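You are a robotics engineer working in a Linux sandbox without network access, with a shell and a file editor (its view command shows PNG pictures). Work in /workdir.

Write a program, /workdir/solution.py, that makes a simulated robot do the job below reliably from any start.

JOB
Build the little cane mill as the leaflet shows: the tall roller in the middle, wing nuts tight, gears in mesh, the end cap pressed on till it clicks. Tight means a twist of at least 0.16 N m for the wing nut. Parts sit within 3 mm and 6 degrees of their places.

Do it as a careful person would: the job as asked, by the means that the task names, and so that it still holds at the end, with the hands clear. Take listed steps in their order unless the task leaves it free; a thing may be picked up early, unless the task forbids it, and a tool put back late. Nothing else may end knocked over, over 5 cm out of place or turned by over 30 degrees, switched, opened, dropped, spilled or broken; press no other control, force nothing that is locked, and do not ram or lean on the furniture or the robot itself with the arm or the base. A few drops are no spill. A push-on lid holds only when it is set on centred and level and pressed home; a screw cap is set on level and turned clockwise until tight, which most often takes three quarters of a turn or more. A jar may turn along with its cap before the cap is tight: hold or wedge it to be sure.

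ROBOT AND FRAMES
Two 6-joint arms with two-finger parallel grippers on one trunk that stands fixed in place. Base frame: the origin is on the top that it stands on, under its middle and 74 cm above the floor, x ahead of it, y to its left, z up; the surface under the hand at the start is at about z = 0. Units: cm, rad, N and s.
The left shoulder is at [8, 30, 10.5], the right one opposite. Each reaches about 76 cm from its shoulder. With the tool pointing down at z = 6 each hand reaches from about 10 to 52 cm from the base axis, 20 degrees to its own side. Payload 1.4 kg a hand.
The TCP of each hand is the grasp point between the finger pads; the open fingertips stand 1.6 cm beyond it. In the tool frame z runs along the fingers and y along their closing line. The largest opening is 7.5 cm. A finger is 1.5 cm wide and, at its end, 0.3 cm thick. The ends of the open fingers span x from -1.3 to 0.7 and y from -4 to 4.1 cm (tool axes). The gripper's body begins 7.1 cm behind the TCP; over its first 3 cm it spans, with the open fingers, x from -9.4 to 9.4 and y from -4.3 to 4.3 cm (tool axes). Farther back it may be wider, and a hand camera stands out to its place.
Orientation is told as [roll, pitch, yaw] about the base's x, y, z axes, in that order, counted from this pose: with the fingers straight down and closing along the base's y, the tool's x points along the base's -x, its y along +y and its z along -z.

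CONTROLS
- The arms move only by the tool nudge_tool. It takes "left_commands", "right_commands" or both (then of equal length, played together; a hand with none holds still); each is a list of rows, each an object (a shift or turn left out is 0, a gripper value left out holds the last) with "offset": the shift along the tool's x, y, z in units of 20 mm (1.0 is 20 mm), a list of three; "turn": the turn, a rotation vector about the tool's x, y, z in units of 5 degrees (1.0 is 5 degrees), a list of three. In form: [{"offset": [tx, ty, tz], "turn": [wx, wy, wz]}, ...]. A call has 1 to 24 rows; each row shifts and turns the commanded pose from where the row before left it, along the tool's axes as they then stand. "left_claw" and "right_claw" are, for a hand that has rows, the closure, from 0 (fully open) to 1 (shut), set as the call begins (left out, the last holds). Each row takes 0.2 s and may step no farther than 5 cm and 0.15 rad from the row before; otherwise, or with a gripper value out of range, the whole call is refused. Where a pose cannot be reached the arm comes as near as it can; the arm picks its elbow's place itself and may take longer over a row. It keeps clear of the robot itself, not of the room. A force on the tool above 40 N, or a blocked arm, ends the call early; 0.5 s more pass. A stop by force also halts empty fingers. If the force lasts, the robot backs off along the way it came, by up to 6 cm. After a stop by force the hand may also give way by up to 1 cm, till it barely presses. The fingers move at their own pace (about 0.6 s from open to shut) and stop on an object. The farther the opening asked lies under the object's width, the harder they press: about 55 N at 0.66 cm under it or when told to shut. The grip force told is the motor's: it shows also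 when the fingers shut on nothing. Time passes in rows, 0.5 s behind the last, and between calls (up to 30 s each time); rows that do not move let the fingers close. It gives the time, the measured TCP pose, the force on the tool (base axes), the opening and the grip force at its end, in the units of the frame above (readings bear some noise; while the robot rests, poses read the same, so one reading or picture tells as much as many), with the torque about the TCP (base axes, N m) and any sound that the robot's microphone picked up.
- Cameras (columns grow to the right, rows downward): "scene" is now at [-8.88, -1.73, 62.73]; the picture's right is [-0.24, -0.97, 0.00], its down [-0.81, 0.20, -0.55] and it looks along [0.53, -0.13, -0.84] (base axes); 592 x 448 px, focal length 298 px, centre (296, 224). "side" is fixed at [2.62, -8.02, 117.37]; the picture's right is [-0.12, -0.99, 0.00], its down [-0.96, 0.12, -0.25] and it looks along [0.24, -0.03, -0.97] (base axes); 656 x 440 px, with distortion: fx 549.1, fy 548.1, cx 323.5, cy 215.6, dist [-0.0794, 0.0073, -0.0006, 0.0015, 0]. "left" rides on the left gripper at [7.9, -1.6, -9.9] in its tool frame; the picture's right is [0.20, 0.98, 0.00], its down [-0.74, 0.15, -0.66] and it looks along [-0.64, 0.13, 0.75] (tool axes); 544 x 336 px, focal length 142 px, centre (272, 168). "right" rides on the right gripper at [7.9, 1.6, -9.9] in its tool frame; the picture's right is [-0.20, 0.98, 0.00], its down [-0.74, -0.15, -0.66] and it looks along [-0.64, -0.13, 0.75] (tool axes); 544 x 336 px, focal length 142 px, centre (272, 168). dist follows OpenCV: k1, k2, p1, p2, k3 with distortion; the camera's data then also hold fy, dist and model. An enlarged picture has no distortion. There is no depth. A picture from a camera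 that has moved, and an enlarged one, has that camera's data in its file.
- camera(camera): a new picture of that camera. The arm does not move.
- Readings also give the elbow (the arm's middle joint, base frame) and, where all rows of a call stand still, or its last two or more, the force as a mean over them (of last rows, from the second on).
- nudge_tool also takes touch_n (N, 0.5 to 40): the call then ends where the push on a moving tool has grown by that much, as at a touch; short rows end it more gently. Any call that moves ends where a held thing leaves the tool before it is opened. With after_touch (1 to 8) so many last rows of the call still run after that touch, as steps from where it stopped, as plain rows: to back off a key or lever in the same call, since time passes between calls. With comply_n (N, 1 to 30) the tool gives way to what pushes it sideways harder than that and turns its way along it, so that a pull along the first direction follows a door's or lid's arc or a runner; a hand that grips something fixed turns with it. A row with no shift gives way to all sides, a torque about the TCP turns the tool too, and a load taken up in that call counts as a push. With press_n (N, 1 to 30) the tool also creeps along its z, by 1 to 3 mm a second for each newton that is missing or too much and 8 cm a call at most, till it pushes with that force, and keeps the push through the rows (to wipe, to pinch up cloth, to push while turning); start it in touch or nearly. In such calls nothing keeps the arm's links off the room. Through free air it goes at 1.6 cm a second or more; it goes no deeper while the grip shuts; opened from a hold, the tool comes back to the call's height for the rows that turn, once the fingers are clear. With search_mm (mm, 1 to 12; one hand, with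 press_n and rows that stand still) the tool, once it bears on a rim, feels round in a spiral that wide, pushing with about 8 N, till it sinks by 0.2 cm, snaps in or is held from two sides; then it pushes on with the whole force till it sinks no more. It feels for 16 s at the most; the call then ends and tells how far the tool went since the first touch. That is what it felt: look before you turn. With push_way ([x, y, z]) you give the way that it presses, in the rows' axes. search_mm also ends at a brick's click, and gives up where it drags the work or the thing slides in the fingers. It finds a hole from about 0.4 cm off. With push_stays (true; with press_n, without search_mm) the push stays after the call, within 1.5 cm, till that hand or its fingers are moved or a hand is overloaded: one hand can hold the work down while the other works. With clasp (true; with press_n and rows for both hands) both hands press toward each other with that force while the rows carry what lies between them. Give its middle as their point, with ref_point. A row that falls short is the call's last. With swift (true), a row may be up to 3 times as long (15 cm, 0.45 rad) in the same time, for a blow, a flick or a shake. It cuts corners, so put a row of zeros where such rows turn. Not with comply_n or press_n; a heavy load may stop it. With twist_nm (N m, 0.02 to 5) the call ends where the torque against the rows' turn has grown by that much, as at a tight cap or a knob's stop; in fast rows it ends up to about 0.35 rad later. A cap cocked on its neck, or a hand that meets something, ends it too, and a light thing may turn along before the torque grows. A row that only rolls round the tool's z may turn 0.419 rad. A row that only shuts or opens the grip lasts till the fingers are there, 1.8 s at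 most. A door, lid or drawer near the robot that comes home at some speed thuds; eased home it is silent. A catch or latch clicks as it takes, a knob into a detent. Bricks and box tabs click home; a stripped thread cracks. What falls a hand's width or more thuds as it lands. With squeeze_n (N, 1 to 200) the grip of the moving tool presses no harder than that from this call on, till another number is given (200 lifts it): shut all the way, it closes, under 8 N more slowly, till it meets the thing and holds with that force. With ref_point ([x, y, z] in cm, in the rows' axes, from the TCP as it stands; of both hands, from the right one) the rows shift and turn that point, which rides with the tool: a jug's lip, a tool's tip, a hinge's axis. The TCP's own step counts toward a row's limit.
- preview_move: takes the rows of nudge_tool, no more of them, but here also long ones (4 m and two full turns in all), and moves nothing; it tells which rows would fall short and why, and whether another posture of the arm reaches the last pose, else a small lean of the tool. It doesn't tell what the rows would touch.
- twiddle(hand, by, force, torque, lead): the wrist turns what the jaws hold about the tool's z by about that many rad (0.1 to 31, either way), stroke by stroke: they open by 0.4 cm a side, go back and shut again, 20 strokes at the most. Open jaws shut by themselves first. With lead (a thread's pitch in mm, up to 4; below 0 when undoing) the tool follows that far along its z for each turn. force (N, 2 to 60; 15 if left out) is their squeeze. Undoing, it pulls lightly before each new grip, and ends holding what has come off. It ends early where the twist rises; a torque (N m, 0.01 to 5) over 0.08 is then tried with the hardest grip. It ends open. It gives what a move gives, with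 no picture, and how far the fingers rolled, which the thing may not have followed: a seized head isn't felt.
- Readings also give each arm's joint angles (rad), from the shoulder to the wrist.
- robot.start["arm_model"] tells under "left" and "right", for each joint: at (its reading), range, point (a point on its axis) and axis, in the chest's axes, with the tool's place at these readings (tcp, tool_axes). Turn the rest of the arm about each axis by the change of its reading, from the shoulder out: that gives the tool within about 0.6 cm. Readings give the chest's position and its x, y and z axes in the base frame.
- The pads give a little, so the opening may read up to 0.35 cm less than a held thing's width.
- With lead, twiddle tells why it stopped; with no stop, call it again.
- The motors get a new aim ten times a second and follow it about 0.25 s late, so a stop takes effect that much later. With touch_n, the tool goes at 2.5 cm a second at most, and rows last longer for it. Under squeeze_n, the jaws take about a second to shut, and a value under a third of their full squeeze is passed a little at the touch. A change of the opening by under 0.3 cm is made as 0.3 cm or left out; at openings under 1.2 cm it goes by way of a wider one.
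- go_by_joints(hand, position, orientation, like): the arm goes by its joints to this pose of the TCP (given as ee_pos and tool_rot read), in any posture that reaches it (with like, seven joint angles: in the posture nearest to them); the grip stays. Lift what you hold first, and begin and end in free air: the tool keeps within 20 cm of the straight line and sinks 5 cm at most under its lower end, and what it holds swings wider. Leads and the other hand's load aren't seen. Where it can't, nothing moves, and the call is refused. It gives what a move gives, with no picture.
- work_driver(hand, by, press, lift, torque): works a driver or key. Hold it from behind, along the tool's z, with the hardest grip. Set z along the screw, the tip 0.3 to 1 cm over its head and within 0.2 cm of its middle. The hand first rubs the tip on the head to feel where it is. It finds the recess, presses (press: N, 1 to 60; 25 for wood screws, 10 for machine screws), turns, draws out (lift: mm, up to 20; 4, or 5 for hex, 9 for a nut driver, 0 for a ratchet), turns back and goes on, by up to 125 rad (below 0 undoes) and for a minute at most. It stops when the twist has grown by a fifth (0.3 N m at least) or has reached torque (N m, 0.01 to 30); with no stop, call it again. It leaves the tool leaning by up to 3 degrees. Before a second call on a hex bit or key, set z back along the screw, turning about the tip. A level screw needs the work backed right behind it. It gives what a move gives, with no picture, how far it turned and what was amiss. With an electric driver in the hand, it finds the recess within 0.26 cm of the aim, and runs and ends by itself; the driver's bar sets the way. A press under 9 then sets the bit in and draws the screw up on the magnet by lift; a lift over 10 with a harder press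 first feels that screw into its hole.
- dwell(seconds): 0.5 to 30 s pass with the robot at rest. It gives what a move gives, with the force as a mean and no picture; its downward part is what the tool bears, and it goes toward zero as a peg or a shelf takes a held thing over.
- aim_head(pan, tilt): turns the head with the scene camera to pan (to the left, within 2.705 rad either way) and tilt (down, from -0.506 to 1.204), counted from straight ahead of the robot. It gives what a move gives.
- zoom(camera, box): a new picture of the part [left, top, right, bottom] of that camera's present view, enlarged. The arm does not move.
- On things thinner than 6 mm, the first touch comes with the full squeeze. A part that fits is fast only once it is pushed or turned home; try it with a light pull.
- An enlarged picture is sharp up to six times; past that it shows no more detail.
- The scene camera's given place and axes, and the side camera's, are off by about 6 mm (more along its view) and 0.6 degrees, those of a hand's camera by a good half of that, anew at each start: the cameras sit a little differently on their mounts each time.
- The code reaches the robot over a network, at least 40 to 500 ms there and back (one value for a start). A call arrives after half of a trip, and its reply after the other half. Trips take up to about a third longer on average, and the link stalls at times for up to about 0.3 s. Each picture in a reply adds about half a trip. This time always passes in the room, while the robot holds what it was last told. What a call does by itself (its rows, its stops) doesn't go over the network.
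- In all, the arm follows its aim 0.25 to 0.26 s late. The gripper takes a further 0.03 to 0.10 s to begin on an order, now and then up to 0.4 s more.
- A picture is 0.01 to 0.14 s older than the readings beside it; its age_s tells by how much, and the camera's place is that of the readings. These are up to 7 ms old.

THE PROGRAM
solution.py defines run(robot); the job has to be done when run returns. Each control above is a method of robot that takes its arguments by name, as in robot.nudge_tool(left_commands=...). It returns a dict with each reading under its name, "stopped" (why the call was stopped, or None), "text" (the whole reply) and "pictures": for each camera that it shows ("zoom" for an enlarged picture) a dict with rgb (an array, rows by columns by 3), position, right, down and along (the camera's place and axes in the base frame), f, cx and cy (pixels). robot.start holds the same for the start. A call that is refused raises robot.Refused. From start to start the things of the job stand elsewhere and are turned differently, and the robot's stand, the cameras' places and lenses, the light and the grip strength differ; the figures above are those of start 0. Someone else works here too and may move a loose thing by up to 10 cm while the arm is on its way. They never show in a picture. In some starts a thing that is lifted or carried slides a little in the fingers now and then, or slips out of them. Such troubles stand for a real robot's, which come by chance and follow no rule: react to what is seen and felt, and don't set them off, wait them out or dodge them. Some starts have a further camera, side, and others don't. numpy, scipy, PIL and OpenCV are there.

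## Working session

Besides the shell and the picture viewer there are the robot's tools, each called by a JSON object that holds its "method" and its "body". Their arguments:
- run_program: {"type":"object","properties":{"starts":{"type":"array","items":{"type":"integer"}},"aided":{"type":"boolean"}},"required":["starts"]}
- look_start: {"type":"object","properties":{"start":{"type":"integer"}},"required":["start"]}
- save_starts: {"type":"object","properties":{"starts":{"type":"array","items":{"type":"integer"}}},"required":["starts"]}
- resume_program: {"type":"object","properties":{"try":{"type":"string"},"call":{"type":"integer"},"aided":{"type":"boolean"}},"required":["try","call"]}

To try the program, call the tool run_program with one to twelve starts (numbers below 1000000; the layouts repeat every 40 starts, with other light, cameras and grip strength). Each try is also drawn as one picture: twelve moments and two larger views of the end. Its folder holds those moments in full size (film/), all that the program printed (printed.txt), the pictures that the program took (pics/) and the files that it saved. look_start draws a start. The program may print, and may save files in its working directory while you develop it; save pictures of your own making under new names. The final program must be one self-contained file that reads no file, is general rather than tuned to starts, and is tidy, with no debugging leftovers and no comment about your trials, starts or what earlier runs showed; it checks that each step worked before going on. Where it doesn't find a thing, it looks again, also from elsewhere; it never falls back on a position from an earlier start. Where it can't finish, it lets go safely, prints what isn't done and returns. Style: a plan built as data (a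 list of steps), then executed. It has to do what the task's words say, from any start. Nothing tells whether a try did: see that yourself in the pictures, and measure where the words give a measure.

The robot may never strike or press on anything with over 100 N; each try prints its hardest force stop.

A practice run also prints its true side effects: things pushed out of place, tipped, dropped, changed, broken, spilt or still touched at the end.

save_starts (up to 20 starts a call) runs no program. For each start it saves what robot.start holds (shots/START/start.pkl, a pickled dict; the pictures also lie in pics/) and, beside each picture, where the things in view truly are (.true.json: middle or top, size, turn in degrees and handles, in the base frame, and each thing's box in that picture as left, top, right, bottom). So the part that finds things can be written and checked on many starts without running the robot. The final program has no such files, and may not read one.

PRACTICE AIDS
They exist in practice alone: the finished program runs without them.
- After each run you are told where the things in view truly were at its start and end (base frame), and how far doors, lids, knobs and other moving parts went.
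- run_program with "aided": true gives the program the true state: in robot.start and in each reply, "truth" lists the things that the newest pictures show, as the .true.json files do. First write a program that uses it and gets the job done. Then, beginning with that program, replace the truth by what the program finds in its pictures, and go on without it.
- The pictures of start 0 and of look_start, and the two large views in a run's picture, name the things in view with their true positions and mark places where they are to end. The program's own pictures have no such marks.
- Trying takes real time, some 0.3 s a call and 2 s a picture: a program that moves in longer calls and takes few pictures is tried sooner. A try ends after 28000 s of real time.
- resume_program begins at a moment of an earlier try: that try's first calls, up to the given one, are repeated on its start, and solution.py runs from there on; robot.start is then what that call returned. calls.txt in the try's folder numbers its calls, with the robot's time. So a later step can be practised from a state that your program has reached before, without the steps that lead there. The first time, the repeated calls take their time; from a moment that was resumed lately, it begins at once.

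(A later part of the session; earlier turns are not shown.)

```bash
cd /workdir && cat src/f_world.py src/g_eyes.py
```

```text
# ---------------------------------------------------------------- what stands where, and room to move

FAR = 3.0


@dataclass(eq=False)
class Part:
    """A part at T. Once it is built in it has a seat, and may be known by a finer shape than its kind's.
    Misses are the hands and tool poses with which it has been gripped in vain."""
    kind: Kind
    T: np.ndarray
    seat: np.ndarray = None
    detail: Shape = None
    misses: tuple = ()

    @property
    def middle(self):
        return apply(self.T, self.kind.middle)

    @property
    def tilt(self):
        return angle_between(self.T[:3, 2], Z)


class World:
    def __init__(self):
        self.parts, self.lost, self.arms, self.mill = [], [], {}, np.eye(4)
        self.bystanders, self.stand = [(BOARD_SHAPE, np.eye(4))], []

    def lose(self, part):
        self.parts.remove(part)
        self.lost.append(part)

    def move_mill(self, T):
        for part in self.seated():
            part.T, part.seat = T @ inv(self.mill) @ part.T, T @ inv(self.mill) @ part.seat
        self.mill = T

    def seated(self, *kinds):
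        return [p for p in self.parts if p.seat is not None and (not kinds or p.kind in kinds)]

    def seated_at(self, seat, *kinds):
        return min(self.seated(*kinds), key=lambda p: np.linalg.norm(p.seat[:2, 3] - seat[:2, 3]))

    def loose(self, kind=None):
        return [p for p in self.parts if p.seat is None and (kind is None or p.kind is kind)]

    def missing(self, kinds=KINDS):
        return [kind for kind in kinds if sum(p.kind is kind for p in self.parts) < kind.count]

    def set_stand(self, T):
        """Place the robot, whose own base frame has the pose T."""
        trunk = Shape()
        trunk.rod((0, 0, 0), (0, 0, 10), 6.0)
        trunk.rod((0, 0, 8), (-10, 0, 70), 4.0)
        for shoulder in ARM_BASE.values():
            trunk.rod(shoulder * (1, 1, 0), shoulder + 4 * Z, 4.5)
        self.stand = [(trunk.finish(), T)]
        for arm in self.arms.values():
            arm.stand = T

    def solids(self, without=(), fixtures=True):
        """Everything but the arms, as (shape, pose) pairs."""
        held = [arm.held for arm in self.arms.values()]
        parts = [(p.kind.solid, p.T) for p in self.parts if p not in without and p not in held]
        return parts + [(FOOT_SHAPE, self.mill)] + self.bystanders if fixtures else parts

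    def covers(self, without=()):
        return self.solids(without) + [(SLAB_SHAPE, np.eye(4))]

    def distance(self, pts, solids, reach=FAR):
        return np.minimum(ground_distance(pts), self.distance_to(pts, solids, reach))

    @staticmethod
    def distance_to(pts, solids, reach=FAR):
        """How far points (n, 3) lie from the solids; true up to `reach` (a number, or one for each)."""
        best = np.full(len(pts), 99.0)
        if not len(pts):
            return best
        low, high, most = pts.min(0), pts.max(0), np.max(reach)
        reach = np.broadcast_to(reach, len(pts))
        for shape, T in solids:
            centre, half = apply(T, shape.centre), np.abs(T[:3, :3]) @ shape.half
            if (centre + half + most < low).any() or (centre - half - most > high).any():
                continue
            near = np.flatnonzero(pts[:, 2] < centre[2] + half[2] + reach)
            for axis in (1, 0):
                near = near[abs(pts[near, axis] - centre[axis]) < half[axis] + reach[near]]
            for some in np.array_split(near, len(near) // 20000 + 1) if len(near) else ():
                best[some] = np.minimum(best[some], shape.distance(apply(inv(T), pts[some])))
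        return best

    def clearance(self, T, balls, solids, reach=FAR):
        """For each pose (n, 4, 4) of a set of balls, the least gap between them and the solids."""
        pts = balls[:, :3] @ T[:, :3, :3].transpose(0, 2, 1) + T[:, None, :3, 3]
        radii = np.tile(balls[:, 3], len(T))
        gaps = self.distance(pts.reshape(-1, 3), solids, radii + reach) - radii
        return np.minimum(gaps.reshape(len(T), len(balls)).min(1, initial=reach), reach)

    def arm_clearance(self, arm, q, opening, without=(), load=None, reach=FAR):
        """For readings (n, 6), the least gap round the arm, its hand and the balls that it carries."""
        points, axes, T = arm.chain(q)
        solids = self.solids(without) + self.stand
        balls = hand_balls(arm.side, round(opening, 1))
        gaps = self.clearance(T, balls if load is None else np.vstack([balls, load]), solids, reach)
        for (a, b, r), count in zip(link_ends(points, axes)[2:], (5, 3, 3)):
            pts = np.linspace(a, b, count).reshape(-1, 3)
            gaps = np.minimum(gaps, self.distance(pts, solids, r + reach).reshape(count, len(q)).min(0) - r)
        return np.minimum(gaps, body_clearance(arm.side, q))

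    @staticmethod
    def load_of(arm):
        """Balls round the part that an arm holds, in the tool's frame."""
        skin = apply(arm.in_hand, arm.held.kind.skin[::2]) if arm.held else np.zeros((0, 3))
        return np.column_stack([skin, np.full(len(skin), 0.1)])

    def find_path(self, arm, goal, opening):
        """Joint readings from where the arm is to the goal, clear of everything."""
        start, load, rng = arm.q, self.load_of(arm), np.random.default_rng(1)
        ends = np.array([start, goal])
        end_gaps, end_places = self.arm_clearance(arm, ends, opening, load=load), arm.tool_at(ends)[:, :3, 3]

        def length(path):
            return float(np.linalg.norm(np.diff(path, axis=0) * [45, 45, 35, 20, 18, 8], axis=1).sum())

        def room_to_spare(q):
            away = np.linalg.norm(arm.tool_at(q)[:, None, :3, 3] - end_places, axis=-1)
            needed = np.minimum((end_gaps - 0.2 * abs(end_gaps) - 0.1 + growth * away).min(1), margin)
            return self.arm_clearance(arm, q, opening, load=load) - needed

        def free(a, b):
            q = np.linspace(a, b, math.ceil(length([a, b])) + 2)
            return room_to_spare(q[len(q) // 8::len(q) // 4 + 1]).min() > 0 and room_to_spare(q).min() > 0

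        def onward(path, spread):
            """Steps up or aside from the end of a path, those that gain the most room first."""
            q, T = path[-1], arm.tool_at(path[-1])
            lifted, room = arm.joints(np.array([shifted(T, Z * height) for height in (2.5, 5, 8, 12)]))
            lifts = rng.uniform(0, 1 + 3 * spread, (24, 1)) * [0, -0.5, -0.2, 0.1, 0, 0]
            vias = np.clip(q + lifts + rng.normal(0, spread, (24, 6)), JOINT_LOW + 0.1, JOINT_HIGH - 0.1)
            vias = np.vstack([lifted[room > 0.03], vias[vias[:, 2] > 0.6]])
            gains = 25 * self.arm_clearance(arm, vias, opening, load=load) + 10 * spread * arm.tool_at(vias)[:, 2, 3].clip(0, 35)
            return [(length(path + [via]) - gain, path + [via]) for via, gain in zip(vias, gains)]

        def grown(paths, spread):
            some = paths[:1] + paths[1:][-6::2] + [paths[i] for i in rng.integers(0, len(paths), len(paths) // 10)]
            longer = sorted((pair for path in some for pair in onward(path, spread)), key=lambda pair: pair[0])
            return list(itertools.islice((path for _, path in longer[:40] if free(*path[-2:])), 6))

        def straightened(path):
            for i in range(1, len(path) - 1):
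                if free(path[i - 1], path[i + 1]):
                    return straightened(path[:i] + path[i + 1:])
            return path

        for growth, margin, rounds in ((0.3, 2.2, 1), (0.12, 1.5, 1), (0.04, 0.8, 3)):
            firsts, lasts = [[start]], [[goal]]
            for spread in (None, *(0.04, 0.15, 0.3, 0.45) * rounds):
                known = len(firsts), len(lasts)
                if spread:
                    firsts, lasts = firsts + grown(firsts, spread), lasts + grown(lasts, spread)
                pairs = [(a, b) for i, a in enumerate(firsts) for j, b in enumerate(lasts)
                         if not spread or i >= known[0] or j >= known[1]]
                for a, b in sorted(pairs, key=lambda ab: length(ab[0] + ab[1][::-1]))[:200]:
                    if free(a[-1], b[-1]):
                        return straightened(a + b[::-1])
        raise Trouble(f"no free way for the {arm.side} arm")


# ---------------------------------------------------------------- telling the parts in pictures

HUES = {"red": (-16, 10), "bronze": (12, 41), "yellow": (43, 85)}


def ramp(x, zero, one):
    return np.clip((x - zero) / (one - zero), 0, 1)


def grey_of(rgb):
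    """The colour that grey things have in a picture."""
    pixels = rgb[::3, ::3, :3].reshape(-1, 3).astype(np.float32)
    dull = pixels[np.ptp(pixels, axis=1) < 0.4 * pixels.max(1)]
    return np.maximum(np.median(dull if len(dull) else pixels, 0), 20)


def colour_share(view, colour):
    """How much each pixel looks like that colour, from 0 to 1."""
    balanced = cv2.GaussianBlur(view.rgb.astype(np.float32), (0, 0), 0.8) / view.grey
    hue, vividness, light = cv2.split(cv2.cvtColor(balanced.astype(np.float32), cv2.COLOR_RGB2HSV))
    if colour == "black":
        return ramp(light, 0.8, 0.5) * ramp(vividness * light, 0.25, 0.15)
    hue, (low, high) = (hue + 60) % 360 - 60, HUES[colour]
    return ramp(vividness, 0.3, 0.5) * ramp(light, 0.08, 0.2) * ramp(hue, low - 4, low + 4) * ramp(hue, high + 4, high - 4)


def edge_field(view, blur, known):
    """At each pixel, twice the angle of the edge there, as a vector as long as the edge is clear."""
    image = view.level(max(0.7, 0.4 * blur))
    gx, gy = (cv2.Sobel(image, cv2.CV_32F, dx, 1 - dx, scale=max(1.0, 0.4 * blur) / 8) for dx in (1, 0))
    xx, yy, xy = (cv2.transform(product, np.ones((1, 3))) for product in (gx * gx, gy * gy, gx * gy))
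    power = xx + yy + (0.9 + 0.014 * image[..., 0]) ** 2
    field = np.dstack([xx - yy, 2 * xy]) * (~silhouette(view, known + view.covers, 2) / power)[..., None]
    return cv2.GaussianBlur(field, (0, 0), blur)


def silhouette(view, solids, grow=0):
    mask = np.zeros(view.rgb.shape[:2], np.uint8)
    for shape, T in solids:
        M = inv(view.C) @ T
        for hull in shape.hulls:
            seen = apply(M, hull)
            if seen[:, 2].max() > 1:
                corners = np.clip(view.pixels(seen), -9000, 9000).round().astype(np.int32)
                cv2.fillConvexPoly(mask, cv2.convexHull(corners), 1)
    return (cv2.dilate(mask, np.ones((2 * grow + 1,) * 2, np.uint8)) if grow else mask) > 0


def sample(image, uv):
    return cv2.remap(image.astype(np.float32, copy=False), uv.astype(np.float32), None, cv2.INTER_LINEAR)


def match(view, field, shape, T, offsets):
    """How well a shape's edges agree with an edge field at T moved by each offset, and their length."""
    sighting = Sighting(view, shape, [T], most=90, pitch=0.25 * view.scale(T[:3, 3]))
    _, uv, normals, _ = sighting.trace(False)
    if len(uv) < 8:
        return np.zeros(len(offsets)), 0.0
    middle = apply(T, shape.centre)
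    uv, shifts = uv.astype(np.float32), (view.project(middle + offsets) - view.project(middle)).astype(np.float32)
    got = cv2.remap(field, shifts[:, :1] + uv[:, 0], shifts[:, 1:] + uv[:, 1], cv2.INTER_NEAREST)
    twice = np.column_stack([normals[:, 0] ** 2 - normals[:, 1] ** 2, 2 * normals[:, 0] * normals[:, 1]])
    return got.reshape(len(offsets), -1) @ twice.ravel().astype(np.float32) / len(uv), sighting.length


def orientations(kind):
    """The ways in which a part may lie, in steps that shift its ends by a few mm."""
    step = min(0.5 / kind.shape.radius, 25 * DEG)

    def steps(span, size):
        return np.linspace(0, span, max(1, round(span / size)), endpoint=False)

    rolls = steps(2 * math.pi / kind.turns, min(step, 10 * DEG if kind is GEAR else 1)) if kind.turns < 24 else [0.0]
    return [rot(Z * azimuth) @ rot(Y * tilt * DEG) @ rot(Z * (roll - azimuth)) for tilt in kind.tilts
            for azimuth in steps(2 * math.pi * (tilt % 180 > 0), step / max(math.sin(tilt * DEG), 0.3))
            for roll in (rolls[:3] if kind is GEAR else rolls)]


def guesses(kind, views, point, reach, known, count=5):
    """The poses near a point at which a part's edges best agree with the views."""
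    fields = [edge_field(view, 0.09 * view.scale(point), known) for view in views]
    line = np.arange(-reach, reach + 0.01, 0.1 + 0.03 * reach)
    grid = np.stack(np.meshgrid(line, line), -1).reshape(-1, 2)
    grid = grid[np.linalg.norm(grid, axis=1) <= reach]
    grids = [grid @ view.C[:3, :2].T for view in views]
    found = []
    for R in orientations(kind):
        T = resting(kind, R, point)
        middle, merit = apply(T, kind.middle), 0.0
        A, b = np.diag([0.001, 0.001, 0.03]), np.zeros(3)
        sights = []
        for view, field, offsets in zip(views, fields, grids):
            agreement, length = match(view, field, kind.pattern, T, offsets)
            if agreement.max() > 0.12:
                best = offsets[agreement.argmax()]
                ray = unit(middle + best - view.C[:3, 3])
                across = np.eye(3) - np.outer(ray, ray)
                A, b = A + across, b + across @ best
                merit += (agreement.max() - 0.12) * length
                sights.append((across, best, length))
        shift = np.linalg.solve(A, b)
        merit -= sum(0.1 * length * min(np.linalg.norm(across @ (shift - best)) / 0.3, 2) ** 2
                     for across, best, length in sights)
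        found.append((merit, shifted(T, shift)))
    kept = []
    for _, T in sorted(found, key=lambda pair: -pair[0]):
        if len(kept) < count and all(unlikeness(kind, T, other) > 0.4 for other in kept):
            kept.append(T)
    return kept


def unlikeness(kind, A, B):
    """By how much (cm) two poses of a part differ in the room that they take."""
    return float(kind.shape.distance(apply(inv(A) @ B, kind.skin)).max())


def evidence(kind, fit, T, others):
    """How much of the pictures a fitted part explains."""
    total = sum((support - 0.22) * s.length for support, s in zip(fit.support, fit.sightings))
    if kind.colour in HUES or kind.colour == "black":
        for view in (s.view for s in fit.sightings):
            inside = silhouette(view, [(kind.shape, T)]) & ~silhouette(view, others + view.covers)
            total += 1.5 * (colour_share(view, kind.colour)[inside] - 0.4).sum() / view.scale(T[:3, 3]) ** 2
    return total


def fit_part(kind, views, T, covers, shift=0.25, turn=None, scales=(1.0, 0.3, 0.0)):
    turn = min(8.0, 20.0 / kind.shape.radius) if turn is None else turn
    unknown = Unknown(T, shift, turn, about=apply(T, kind.middle))
    fit = Fit([Sighting(view, kind.shape, [unknown], covers=covers, most=300) for view in views], [unknown])
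    return fit.run(scales), unknown.T


def identify(world, kinds, views, point, reach):
    """The part near a point that best explains the views, with the fit's score and the evidence for it."""
    covers, known, tried = world.covers(), world.solids(fixtures=False), []
    for kind in kinds:
        for T in guesses(kind, views, point, reach, known):
            fit, T = fit_part(kind, views, T, covers)
            skin = apply(T, kind.skin)
            amiss = max(-world.distance(skin, known).min(), world.distance(skin, world.solids()).min())
            tried.append((evidence(kind, fit, T, covers) - 15 * max(amiss - 0.4, 0), fit.score, Part(kind, T)))
    return max(tried, key=lambda entry: entry[0])


# ---------------------------------------------------------------- the cameras

AREA = (-28.0, 36.0, -56.0, 58.0)
SEARCHES = [[BRIDGE, CRANK], [BUSH, NUT], [CAP], [KING_ROLLER, SIDE_ROLLER], [GEAR], [SPACER]]


class Eyes:
    def __init__(self, link, world):
        self.link, self.world, self.lenses = link, world, link.robot.start["pictures"]
        self.fixes = {camera: np.eye(4) for camera in self.lenses if camera not in world.arms}
        self.greys = {}

    def place(self, camera):
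        if camera in self.fixes:
            return self.fixes[camera] @ camera_pose(self.lenses[camera])
        return self.world.arms[camera].tool @ self.world.arms[camera].mount

    def shoot(self, camera, point, height):
        """An enlarged picture that spans about so many cm from top to bottom round a point."""
        lens, C = self.lenses[camera], self.place(camera)
        size, seen = np.array(lens["rgb"].shape[1::-1]), apply(inv(C), point)
        depth = max(seen[2], 1.0)
        flat = seen[:2] / depth
        k1, k2 = lens["dist"][:2] if lens.get("dist") is not None else (0.0, 0.0)
        middle = lens["f"] * flat * (1 + k1 * (flat @ flat) + k2 * (flat @ flat) ** 2) + (lens["cx"], lens["cy"])
        half = size / 2 * np.clip(height * lens["f"] / depth / size[1], 1 / 6, 0.98)
        middle = np.clip(middle, half, size - half)
        picture = self.link.call("zoom", camera=camera, box=[*(middle - half), *(middle + half)])["pictures"]["zoom"]
        if camera not in self.greys or height > 30:
            self.greys[camera] = grey_of(picture["rgb"])
        covers = [cover for arm in self.world.arms.values() for cover in arm.covers(camera != arm.side)]
        return View(picture, C, camera, covers, self.greys[camera])

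    def shoot_fixed(self, point, height):
        return [self.shoot(camera, point, height) for camera in self.fixes]

    def find_mill(self):
        """Set the world frame on the mill's foot, and put the fixed cameras right by it."""
        view = self.shoot("scene", np.array([33.0, -10.0, 2.0]), 90.0)
        xy = np.stack(np.meshgrid(np.arange(10, 62, 0.25), np.arange(-55, 45, 0.25), indexing="ij"), -1)
        red = sample(colour_share(view, "red"), view.project(np.dstack([xy, 0 * xy[..., 0] + 2.7]))) > 0.5
        red = cv2.morphologyEx(ndimage.binary_fill_holes(red).astype(np.uint8), cv2.MORPH_OPEN, np.ones((26, 26), np.uint8))
        labels, count = ndimage.label(red)
        if not count:
            raise Trouble("the mill's foot is not in sight")
        patch = xy[labels == 1 + np.bincount(labels[red > 0] - 1).argmax()]
        long_way = np.linalg.eigh(np.cov(patch.T))[1][:, 1]
        guess = pose([*patch.mean(0), -TABLE], rot(Z * wrap(heading(long_way) - math.pi / 2, math.pi)))
        for camera in list(self.fixes):
            tiles = [self.shoot(camera, apply(guess, (4, y, 2)), 47.0) for y in (36, -35, 0)]
            mill, (score, _) = max(((T, (fit.score, fit)) for T, fit in (self._fit_mill(tiles, guess, k) for k in (1, 1.7))),
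                                   key=lambda entry: entry[1][0])
            self.fixes[camera] = inv(mill)
            if score < 0.28:
                del self.fixes[camera]
        if not self.fixes:
            raise Trouble("the mill's foot can't be made out")
        mills = [inv(fix) for fix in self.fixes.values()]
        mill = pose(np.mean([T[:3, 3] for T in mills], 0), rot(Z * np.mean([heading(T[:3, 0]) for T in mills])))
        mill[2, 3] = -TABLE
        self.world.set_stand(inv(mill))

    @staticmethod
    def _fit_mill(tiles, guess, spread):
        mill = Unknown(guess, 1.0 * spread, [0.8, 0.8, 1.5 * spread])
        sightings = [Sighting(view, shape, [mill], most=400) for view in tiles for shape in (FOOT_SHAPE, BOARD_SHAPE)]
        fit = Fit(sightings, [mill]).run((1.0, 0.5, 0.2, 0.05, 0.0))
        return mill.T, fit

    def check_mill(self, spread=0.3):
        """See whether the foot has shifted on the board."""
        world = self.world
        mill = Unknown(world.mill, [spread, spread, 0.01], [0.01, 0.01, 4 * spread])
        covers = world.solids(fixtures=False)
        fit = Fit([Sighting(view, FOOT_SHAPE, [mill], covers=covers) for view in self.shoot_fixed(world.mill[:3, 3] + 3 * Z, 26.0)],
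                  [mill]).run((1.0, 0.5, 0.2, 0.0, 0.0))
        far, turn = gap(mill.T, world.mill)
        say("mill %.2f" % fit.score, fit.counts, mill.T[:3, 3], "%.2f" % (heading(mill.T[:3, 0]) / DEG))  # DEV
        if fit.score > 0.3 and sum(fit.counts) > 150 and far + 10 * turn > 0.2:
            world.move_mill(mill.T)

    def find_turn(self, part, shape, period):
        """See how a seated part is turned, by a shape on it that repeats after so many degrees."""
        views, covers = self.shoot_fixed(apply(part.seat, shape.centre), 8.0), self.world.covers([part])
        tried = []
        for turn in range(-period // 2, period // 2, period // 6):
            place = Unknown(part.seat @ spin(turn * DEG), [0.1, 0.1, 0.04], [0.01, 0.01, period / 15])
            cameras = [Unknown(view.C, 0.05, 0.001) for view in views]
            fit = Fit([Sighting(view, shape, [place], [camera], covers, pitch=1.0) for view, camera in zip(views, cameras)],
                      [place] + cameras).run((1.0, 0.3, 0.0, 0.0))
            tried.append((fit.score, rotvec(inv(part.seat) @ place.T)[2], fit))
        score, turn, fit = max(tried, key=lambda entry: entry[0])
        part.T = part.seat = part.seat @ spin(turn)
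        say("turn", part.kind.name, ["%.0f:%.2f" % (t[1] / DEG, t[0]) for t in tried], "-> %.1f" % (wrap(heading(part.T[:3, 0]), 60 * DEG) / DEG), fit.counts)  # DEV
        show("turn", fit)  # DEV
        return heading((inv(self.world.mill) @ part.T)[:3, 0])

    def check_parts(self):
        """Look again at the loose parts, and forget those that aren't where they were."""
        for part in self.world.loose():
            views = self.shoot_fixed(part.middle, 2 * part.kind.shape.radius + 6)
            fit, T = fit_part(part.kind, views, part.T, self.world.covers([part]), 0.15, 2.0)
            say("   still", part.kind.name, "%.2f" % fit.score, fit.counts, apply(T, part.kind.middle) - part.middle)  # DEV
            if sum(fit.counts) > 60 and fit.score < 0.3:
                self.world.lose(part)

    def tiles(self):
        return [view for x in (-10.0, 14.0) for y in (37, -35, 1) for view in self.shoot_fixed(np.array([x, y, 2.0]), 48.0)]

    def find_bystanders(self, tiles):
        """The leaflet and the cloth, which the arms keep clear of."""
        views = self.shoot_fixed(np.array([28.0, 0.0, 10.0]), 50.0)
        fits = []
        for x in (21.0, 24.0):
            stand = Unknown(pose((x, 0, TABLE)), [2.0, 3.0, 0.05], [0.1, 0.1, 4.0])
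            fit = Fit([Sighting(view, LEAFLET_SHAPE, [stand]) for view in views], [stand]).run((1.0, 0.5, 0.2, 0.05, 0.0))
            fits.append((fit.score, stand.T))
        score, T = max(fits, key=lambda pair: pair[0])
        self.world.bystanders.append((LEAFLET_SHAPE, T))
        xy = area_grid(0.5, 10.0)
        yellow = self._cue(tiles, lambda view: colour_share(view, "yellow"), xy, 2.5, [])
        labels, count = ndimage.label(ndimage.binary_opening(yellow > 0.4, iterations=3))
        for patch in (xy[labels == label] for label in range(1, count + 1)):
            if len(patch) > 150:
                centre = cv2.minEnclosingCircle(patch.astype(np.float32))[0]
                self.world.bystanders.append((heap_shape(0.5 + 0.5 * math.sqrt(len(patch) / math.pi)), pose((*centre, TABLE))))
        return score

    def _cue(self, views, paint, xy, height, known):
        """What the views' paint shows at that height over each place, leaving out what is known."""
        pts = np.dstack([xy, ground(xy) + height])
        total, weight = 0.0, 1e-6
        for view in views:
            uv = view.project(pts)
            seen = view.inside(uv) & (sample(silhouette(view, view.covers, 12), uv) < 0.5)
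            total = total + seen * sample(paint(view) * ~silhouette(view, known, 2), uv)
            weight = weight + seen
        return total / weight

    def _template_cue(self, views, kind, xy):
        """For each place, how well the best of a few poses of a part agrees with the views, and its height."""
        known = self.world.solids(fixtures=False) + [(FOOT_SHAPE, self.world.mill), (RIM_SHAPE, np.eye(4))]
        fields = [edge_field(view, 0.16 * view.scale(np.zeros(3)), known)
                  * ~silhouette(view, view.covers, 25)[..., None] for view in views]
        best, heights = np.zeros(xy.shape[:2]), np.zeros(xy.shape[:2])
        turns = [np.eye(3)] + [rot(Z * azimuth * DEG) @ rot(Y * 90 * DEG) for azimuth in range(0, 180, 20)]
        for i, j in itertools.product(range(0, xy.shape[0], 40), range(0, xy.shape[1], 40)):
            patch, cells = xy[i:i + 40, j:j + 40], np.s_[i:i + 40, j:j + 40]
            centre = np.array([*patch.mean((0, 1)), 0.0])
            offsets = np.dstack([patch, ground(patch)]).reshape(-1, 3) - centre
            pairs = nearest_views(views, fields, centre)
            for R in turns if pairs else ():
                height = -((kind.skin - kind.middle) @ R[2]).min()
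                T = pose(centre + Z * height - R @ kind.middle, R)
                each = np.array([match(view, field, kind.pattern, T, offsets)[0] for view, field in pairs])
                got = (each.mean(0) + each.max(0)).reshape(patch.shape[:2]) / 2
                heights[cells] = np.where(got > best[cells], height, heights[cells])
                best[cells] = np.maximum(got, best[cells])
        return best, heights

    def candidates(self, views, kind):
        """Points where the views seem to show such a part that isn't known yet, the likeliest first."""
        xy, height = area_grid(0.3), 1.2
        if kind.colour in ("steel", "grey"):
            cue, height = self._template_cue(views, kind, xy)
            least = 0.15
        else:
            known = self.world.solids() + [(RIM_SHAPE, np.eye(4))]
            blur, least = {"red": (4.0, 0.04), "black": (1.3, 0.4)}.get(kind.colour, (0.7, 0.06))
            cue = self._cue(views, lambda view: colour_share(view, kind.colour), xy, height, known)
            cue = ndimage.gaussian_filter(cue, blur / 0.3)
        peaks = (cue == ndimage.maximum_filter(cue, 11)) & (cue > least)
        pts = np.dstack([xy, ground(xy) + height])[peaks][np.argsort(-cue[peaks])]
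        return pts[self.world.distance(pts, self.world.solids()) > 0.4]

    def survey(self, views, close_up):
        """Find the parts that aren't known yet; close_up(point, height) gives views of a point."""
        for kinds in SEARCHES:
            checked, doubtful, points = [], [], None
            while self.world.missing(kinds) and len(checked) < 9:
                if points is None:
                    points = list(self.candidates(views, kinds[-1]))
                points = [p for p in points if all(np.linalg.norm(p - q) > 1.5 for q in checked)]
                if not points:
                    break
                checked.append(points[0])
                wanted, size = self.world.missing(kinds), max(kind.shape.radius for kind in kinds)
                worth, score, part = identify(self.world, wanted, close_up(points[0], 2 * size + 6), points[0],
                                              1.2 + 0.25 * size)
                say("  ", points[0], part.kind.name, "score %.2f worth %.1f" % (score, worth), part.middle, "%.0f" % (part.tilt / DEG))  # DEV
                if score > 0.36 and worth > 9:
                    self.world.parts.append(part)
                    points = None
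                elif score > 0.28 and worth > 5:
                    doubtful.append((worth, part))
            for _, part in sorted(doubtful, key=lambda pair: -pair[0]):
                apart = all(np.linalg.norm(part.middle - other.middle) > 2.0 for other in self.world.parts)
                if apart and self.world.missing([part.kind]):
                    self.world.parts.append(part)


def area_grid(pitch, margin=0.0):
    x0, x1, y0, y1 = AREA
    return np.stack(np.meshgrid(np.arange(x0, x1 + margin, pitch), np.arange(y0, y1, pitch), indexing="ij"), -1)


def nearest_views(views, fields, point):
    """For each camera, the view that has the point nearest to its middle, with its field."""
    best = {}
    for view, field in zip(views, fields):
        off = np.abs(view.project(np.array(point)) / view.size - 0.5).max()
        if off < best.get(view.camera, (0.55,))[0]:
            best[view.camera] = (off, view, field)
    return [entry[1:] for entry in best.values()]
```

```bash
cd /workdir && cat src/h_plan.py src/i_steps.py
```

```text
# ---------------------------------------------------------------- choosing grips and ways

APPROACH = 4.0
REGRASP_COST = 4.0
LEAST_PLAY = 0.6
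NUT_OPENING = 5.3


@dataclass(eq=False)
class Spot:
    """A pose in which a part is picked up or let go, good as well after each 1/turns of a turn round its axis.
    Its way from there is told as (height, turn) pairs. Let go there, it comes to lie at `rest`."""
    T: np.ndarray
    turns: int
    way: tuple = ((0.0, 0.0), (3.0, 0.0))
    rest: object = None
    cost: float = 0.0
    socket: bool = False

    def poses(self):
        return self.T @ np.array([spin(2 * math.pi * k / self.turns) for k in range(self.turns)])


@dataclass
class Grips:
    """Poses of the tool in a part's frame, with the part's width there and a cost for each."""
    poses: np.ndarray
    widths: np.ndarray
    costs: np.ndarray


def station(T, height, turn=0.0):
    return pose(Z * height) @ T @ spin(turn)


def hidden_share(kind, grip, width):
    """How much of a gripped part's edges the fingers hide from the hand's camera."""
    eye = apply(grip, np.mean(list(CAMERA_BOX.values()), 0))
    return covered(kind.shape.edges_from(eye, 4)[0], eye, hand_covers(grip, width)).mean()


@lru_cache(maxsize=None)
def grips_of(kind):
    found = []
    for hold in kind.holds:
        balls = hand_balls("right", hold.width + 0.3), hand_balls("left", hold.width + 0.3)
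        balls = np.vstack([np.vstack(balls) - (0, 0, back, 0) for back in (0, 1, 2, 3)])
        for bearing, lean in itertools.product(hold.headings, range(-175, 180, 5) if kind.turns < 24 else range(-170, 181, 10)):
            y = rot(Z * bearing * DEG) @ X
            R = frame((0, 0, 0), rot(y * lean * DEG) @ -Z, y)[:3, :3]
            for depth, cost in ((1.35, 0.9), (1.1, 0.4), (0.7, 0.1), (0.2, 0.0)):
                G = pose(hold.point - R @ (0.3 * depth - 0.45, 0, depth), R)
                if (kind.solid.distance(apply(G, balls[:, :3])) - balls[:, 3]).min() > 0.08:
                    found.append((G, hold.width, hold.cost + cost + 4.0 * max(hidden_share(kind, G, hold.width) - 0.5, 0)))
    return Grips(*(np.array(column) for column in zip(*found)))


def levelled(kind, T):
    """The same pose of a round part, turned so that its x axis is level."""
    if kind.turns < 24 or math.hypot(T[2, 0], T[2, 1]) < 0.05:
        return T
    return T @ spin(math.atan2(-T[2, 0], T[2, 1]))


def strain(world, arm, stations, openings, without=()):
    """What it costs to take the tool through each column of poses (stations, n, 4, 4); infinite where it can't be."""
    q, room = arm.joints(stations)
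    room, costs = room.min(0), np.full(len(openings), np.inf)
    for opening in np.unique(openings[room > 0.07]):
        some = np.flatnonzero((openings == opening) & (room > 0.07))
        some = some[world.clearance(stations[0, some], hand_balls(arm.side, opening), []) > 0.1]
        gaps = np.full(len(some), 1.0)
        for at in q:
            gaps = np.minimum(gaps, world.arm_clearance(arm, at[some], opening, without, reach=1.0))
            some, gaps = some[gaps > 0.1], gaps[gaps > 0.1]
        costs[some] = 0.15 / gaps + 0.1 / room[some]
    return costs


def rate(world, arm, part, spot, grips):
    """For each grip, what it costs to have it at a spot, and the part's pose there at that cost."""
    places = spot.poses()
    up = (places[:, None] @ grips.poses).reshape(-1, 4, 4)[:, 2]
    widths, costs = np.tile(grips.widths, len(places)), np.full(len(up), np.inf)
    hanging = (widths > 1.2) | (part.kind.colour != "steel") | (spot.T[2, 2] > 0.9)
    alive = (up[:, 2] < 0.2) & (abs(up[:, 1]) < 0.6) & hanging
    stations = [(station(places, *point)[:, None] @ grips.poses).reshape(-1, 4, 4)[alive] for point in spot.way]
    stations = np.array(stations + [stations[0] @ pose(-Z * APPROACH)])
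    costs[alive] = strain(world, arm, stations, np.round(widths[alive] + LEAST_PLAY, 1), [part])
    costs = (costs + 1.5 * up[:, 1] ** 2 + (0.5 + 2.5 * spot.socket) * (1 + up[:, 2])).reshape(len(places), -1)
    return costs.min(0) + spot.cost, places[costs.argmin(0)]


def fingertip_at(point, lean):
    """The tool's pose with its fingertips on a point, closing along y and leaning that far toward x."""
    R = frame((0, 0, 0), rot(Y * -lean) @ -Z, Y)[:3, :3]
    return pose(point - R @ FINGERTIP, R)


def widest_sweep(world, seat, nut):
    """The arm and the grip that can turn a nut on its stud the farthest, and from which bearing to which."""
    bearings, options = np.arange(0, 360, 4) * DEG, []
    for arm, lean in itertools.product(world.arms.values(), np.arange(5, 41, 5) * DEG):
        grip = fingertip_at(0.55 * Z, lean)
        stations = np.array([[station(seat, height, bearing) @ grip for bearing in bearings] for height in (0, 1.6)])
        costs = sum(strain(world, arm, stations, np.full(len(bearings), opening), [nut]) for opening in (1.8, NUT_OPENING))
        runs, _ = ndimage.label(np.tile(costs < np.inf, 2))
        if runs.any():
            run = np.flatnonzero(runs == 1 + np.bincount(runs[runs > 0] - 1).argmax()) * 4 * DEG
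            spare = max(np.ptp(run) - 184 * DEG, 0) / 2
            options.append((min(np.ptp(run), 184 * DEG) + 0.2 * spare - 0.5 * lean, arm, grip, run[-1] - spare, run[0] + spare))
    if not options:
        raise Trouble("no hand can turn the wing nut")
    return max(options, key=lambda option: option[0])[1:]


def free_places(world, part):
    """Places on the board or the table with room to lay a part down and take it again."""
    xy, solids = area_grid(2.0).reshape(-1, 2), world.solids([part]) + world.stand
    x0, x1, y0, y1 = BOARD
    beyond = np.maximum(np.maximum(x0 - xy[:, 0], xy[:, 0] - x1), np.maximum(y0 - xy[:, 1], xy[:, 1] - y1))
    room = np.min([World.distance_to(np.column_stack([xy, ground(xy) + z]), solids, 10.0) for z in (0.5, 3.0)], 0)
    usable = (room > 3.2) & (abs(beyond) > 3.5) & (xy[:, 0] > -19) & (xy[:, 0] < 28) & (abs(xy[:, 1]) < 46)
    reaches = [np.linalg.norm(xy - apply(arm.stand, ARM_BASE[arm.side])[:2], axis=1) for arm in world.arms.values()]
    places = []
    for reach in reaches + [np.maximum(*reaches)]:
        merit = np.minimum(room, 5.0 + part.kind.shape.radius / 2) - 0.2 * abs(reach - 30) - 1.0 * (beyond > 0)
        merit[~usable] = -np.inf
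        for _ in range(3):
            if merit.max() > -np.inf:
                places.append(xy[merit.argmax()])
                merit[np.linalg.norm(xy - places[-1], axis=1) < 8] = -np.inf
    return np.unique(places, axis=0)


def way_stations(world, part):
    """Spots where a part can be let go to be taken anew."""
    kind, spots, solids = part.kind, [], world.solids([part]) + world.stand
    for xy in free_places(world, part):
        rests = {}
        for bearing, (let_go, rest) in itertools.product(range(0, 360, 30), kind.lays):
            on_end = let_go % 180 == 0
            if on_end and bearing >= (360 // kind.turns if kind.turns < 6 else 1):
                continue
            T = resting(kind, rot(Z * bearing * DEG) @ rot(X * let_go * DEG), xy)
            skin = apply(T, kind.skin)
            low = skin[:, 2] < skin[:, 2].min() + 0.5
            if np.ptp(ground(skin[low])) > 0 or skin[:, 2].min() > ground(xy) + 0.05 or World.distance_to(skin, solids).min() < 0.9:
                continue
            spot = Spot(T, kind.turns if on_end else 2, cost=0.04 * abs(let_go - rest) + 0.5 * (rest % 180 > 0))
            key = (rest, bearing if rest % 180 or on_end else 0)
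            spot.rest = rests.setdefault(key, spot) if let_go == rest else rests.get(key)
            if spot.rest:
                spots.append(spot)
    if kind.colour == "steel":
        for xy in HOLDERS:
            if World.distance_to(np.array([(*xy, 5.0)]), world.solids([part], False), 9.0)[0] > 2.8:
                spots.append(Spot(pose((*xy, 0.1)), 24, socket=True, cost=0.5))
                spots[-1].rest = spots[-1]
    return spots


class Route:
    """How to get a part to one of some goals: in one grip if that is easy, else by way of other spots."""

    def __init__(self, world, part, goals):
        self.world, self.part, self.grips = world, part, grips_of(part.kind)
        part.T = levelled(part.kind, part.T)
        start = Spot(part.T, part.kind.turns)
        self.spots, self.onward = list(goals), np.zeros(len(goals))
        take, poses = self._rate(start)
        for side, tool in part.misses:
            turn = np.trace((poses @ self.grips.poses)[:, :3, :3] @ tool[:3, :3].T, axis1=1, axis2=2)
            take = take + 3.0 * (turn > 2.85) * np.repeat([arm == side for arm in world.arms], len(self.grips.costs))
        take = take + np.tile(self.grips.costs, 2)
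        put = np.array([self._rate(goal)[0] for goal in goals])
        if take.min() < np.inf and (take + put).min() > REGRASP_COST + 2.0:
            put = self._add_stations(put)
        total = take + (put + self.onward[:, None]).min(0)
        best = int(total.argmin())
        self.cost, self.arm = total[best], list(world.arms.values())[best // len(self.grips.costs)]
        self.grip, self.width = self.grips.poses[best % len(self.grips.costs)], self.grips.widths[best % len(self.grips.costs)]
        self.start = poses[best]

    def _rate(self, spot):
        rated = [rate(self.world, arm, self.part, spot, self.grips) for arm in self.world.arms.values()]
        return [np.concatenate(column) for column in zip(*rated)]

    def _add_stations(self, put):
        goals, stations = len(self.spots), way_stations(self.world, self.part)
        self.spots += stations
        put = np.vstack([put] + [self._rate(spot)[0] for spot in stations])
        take = put[[self.spots.index(spot.rest) for spot in stations]] + np.tile(self.grips.costs, 2) + REGRASP_COST
        self.onward = np.r_[self.onward, np.full(len(stations), np.inf)]
        for _ in range(4):
            self.onward[goals:] = (take + (put + self.onward[:, None]).min(0)).min(1)
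        return put

    def next_spot(self, grip):
        """Where to let the part go, as it is gripped now: the spot and the part's pose there."""
        grips, options = Grips(grip[None], np.array([self.width]), np.zeros(1)), []
        for index in np.argsort(self.onward):
            if self.onward[index] < min([option[0] for option in options], default=np.inf):
                cost, poses = rate(self.world, self.arm, self.part, self.spots[index], grips)
                options.append((cost[0] + self.onward[index], self.spots[index], poses[0]))
        cost, spot, T = min(options, key=lambda option: option[0])
        return (spot, T) if cost < np.inf else (None, None)


# ---------------------------------------------------------------- the plan


@dataclass(eq=False)
class Step:
    """What to do with a part: its seat on the foot, the heights over the seat at which it may catch
    on its way down, its heading there (degrees) and the most force (N) that it is pushed with."""
    name: str
    skill: str
    kind: Kind
    seat: tuple
    ledges: tuple = ()
    heading: float = 0.0
    push: float = 12.0


PLAN = [
    Step("put in the middle bush", "slip_on", BUSH, (0, 0, 1.1), (1.4,)),
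    Step("put in the right bush", "slip_on", BUSH, (0, -5, 1.1), (1.4,)),
    Step("put in the left bush", "slip_on", BUSH, (0, 5, 1.1), (1.4,)),
    Step("put in the tall roller", "slip_on", KING_ROLLER, (0, 0, 1.4), (2.0,)),
    Step("put in the right roller", "slip_on", SIDE_ROLLER, (0, -5, 1.4), (2.0,)),
    Step("put in the left roller", "slip_on", SIDE_ROLLER, (0, 5, 1.4), (2.0,)),
    Step("put on the right spacer", "slip_on", SPACER, (0, -10.8, 2.55), (10.35,)),
    Step("put on the left spacer", "slip_on", SPACER, (0, 10.8, 2.55), (10.35,)),
    Step("put on the bridge", "lay_bridge", BRIDGE, (0, 0, 10.05), (6.45, 5.55, 3.15, 2.85)),
    Step("start the right wing nut", "screw_on", NUT, (0, -10.8, 11.1), (1.8, 0.8)),
    Step("tighten the right wing nut", "tighten", NUT, (0, -10.8, 11.1)),
    Step("start the left wing nut", "screw_on", NUT, (0, 10.8, 11.1), (1.8, 0.8)),
    Step("tighten the left wing nut", "tighten", NUT, (0, 10.8, 11.1)),
    Step("put on the middle gear", "key_on", GEAR, (0, 0, 11.1), (5.4, 4.5)),
    Step("mesh the right gear", "key_on", GEAR, (0, -5, 11.1), (2.1, 1.2), 15),
    Step("mesh the left gear", "key_on", GEAR, (0, 5, 11.1), (2.1, 1.2), 15),
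    Step("put on the crank", "key_on", CRANK, (0, 0, 13.5), (3.0, 2.1), 30, 6.0),
    Step("press on the end cap", "press_on", CAP, (0, 0, 15.6), (0.9,), push=33.0),
]
HOVER = 1.0
THREAD_PITCH, TIGHT = 0.125, 0.34
```

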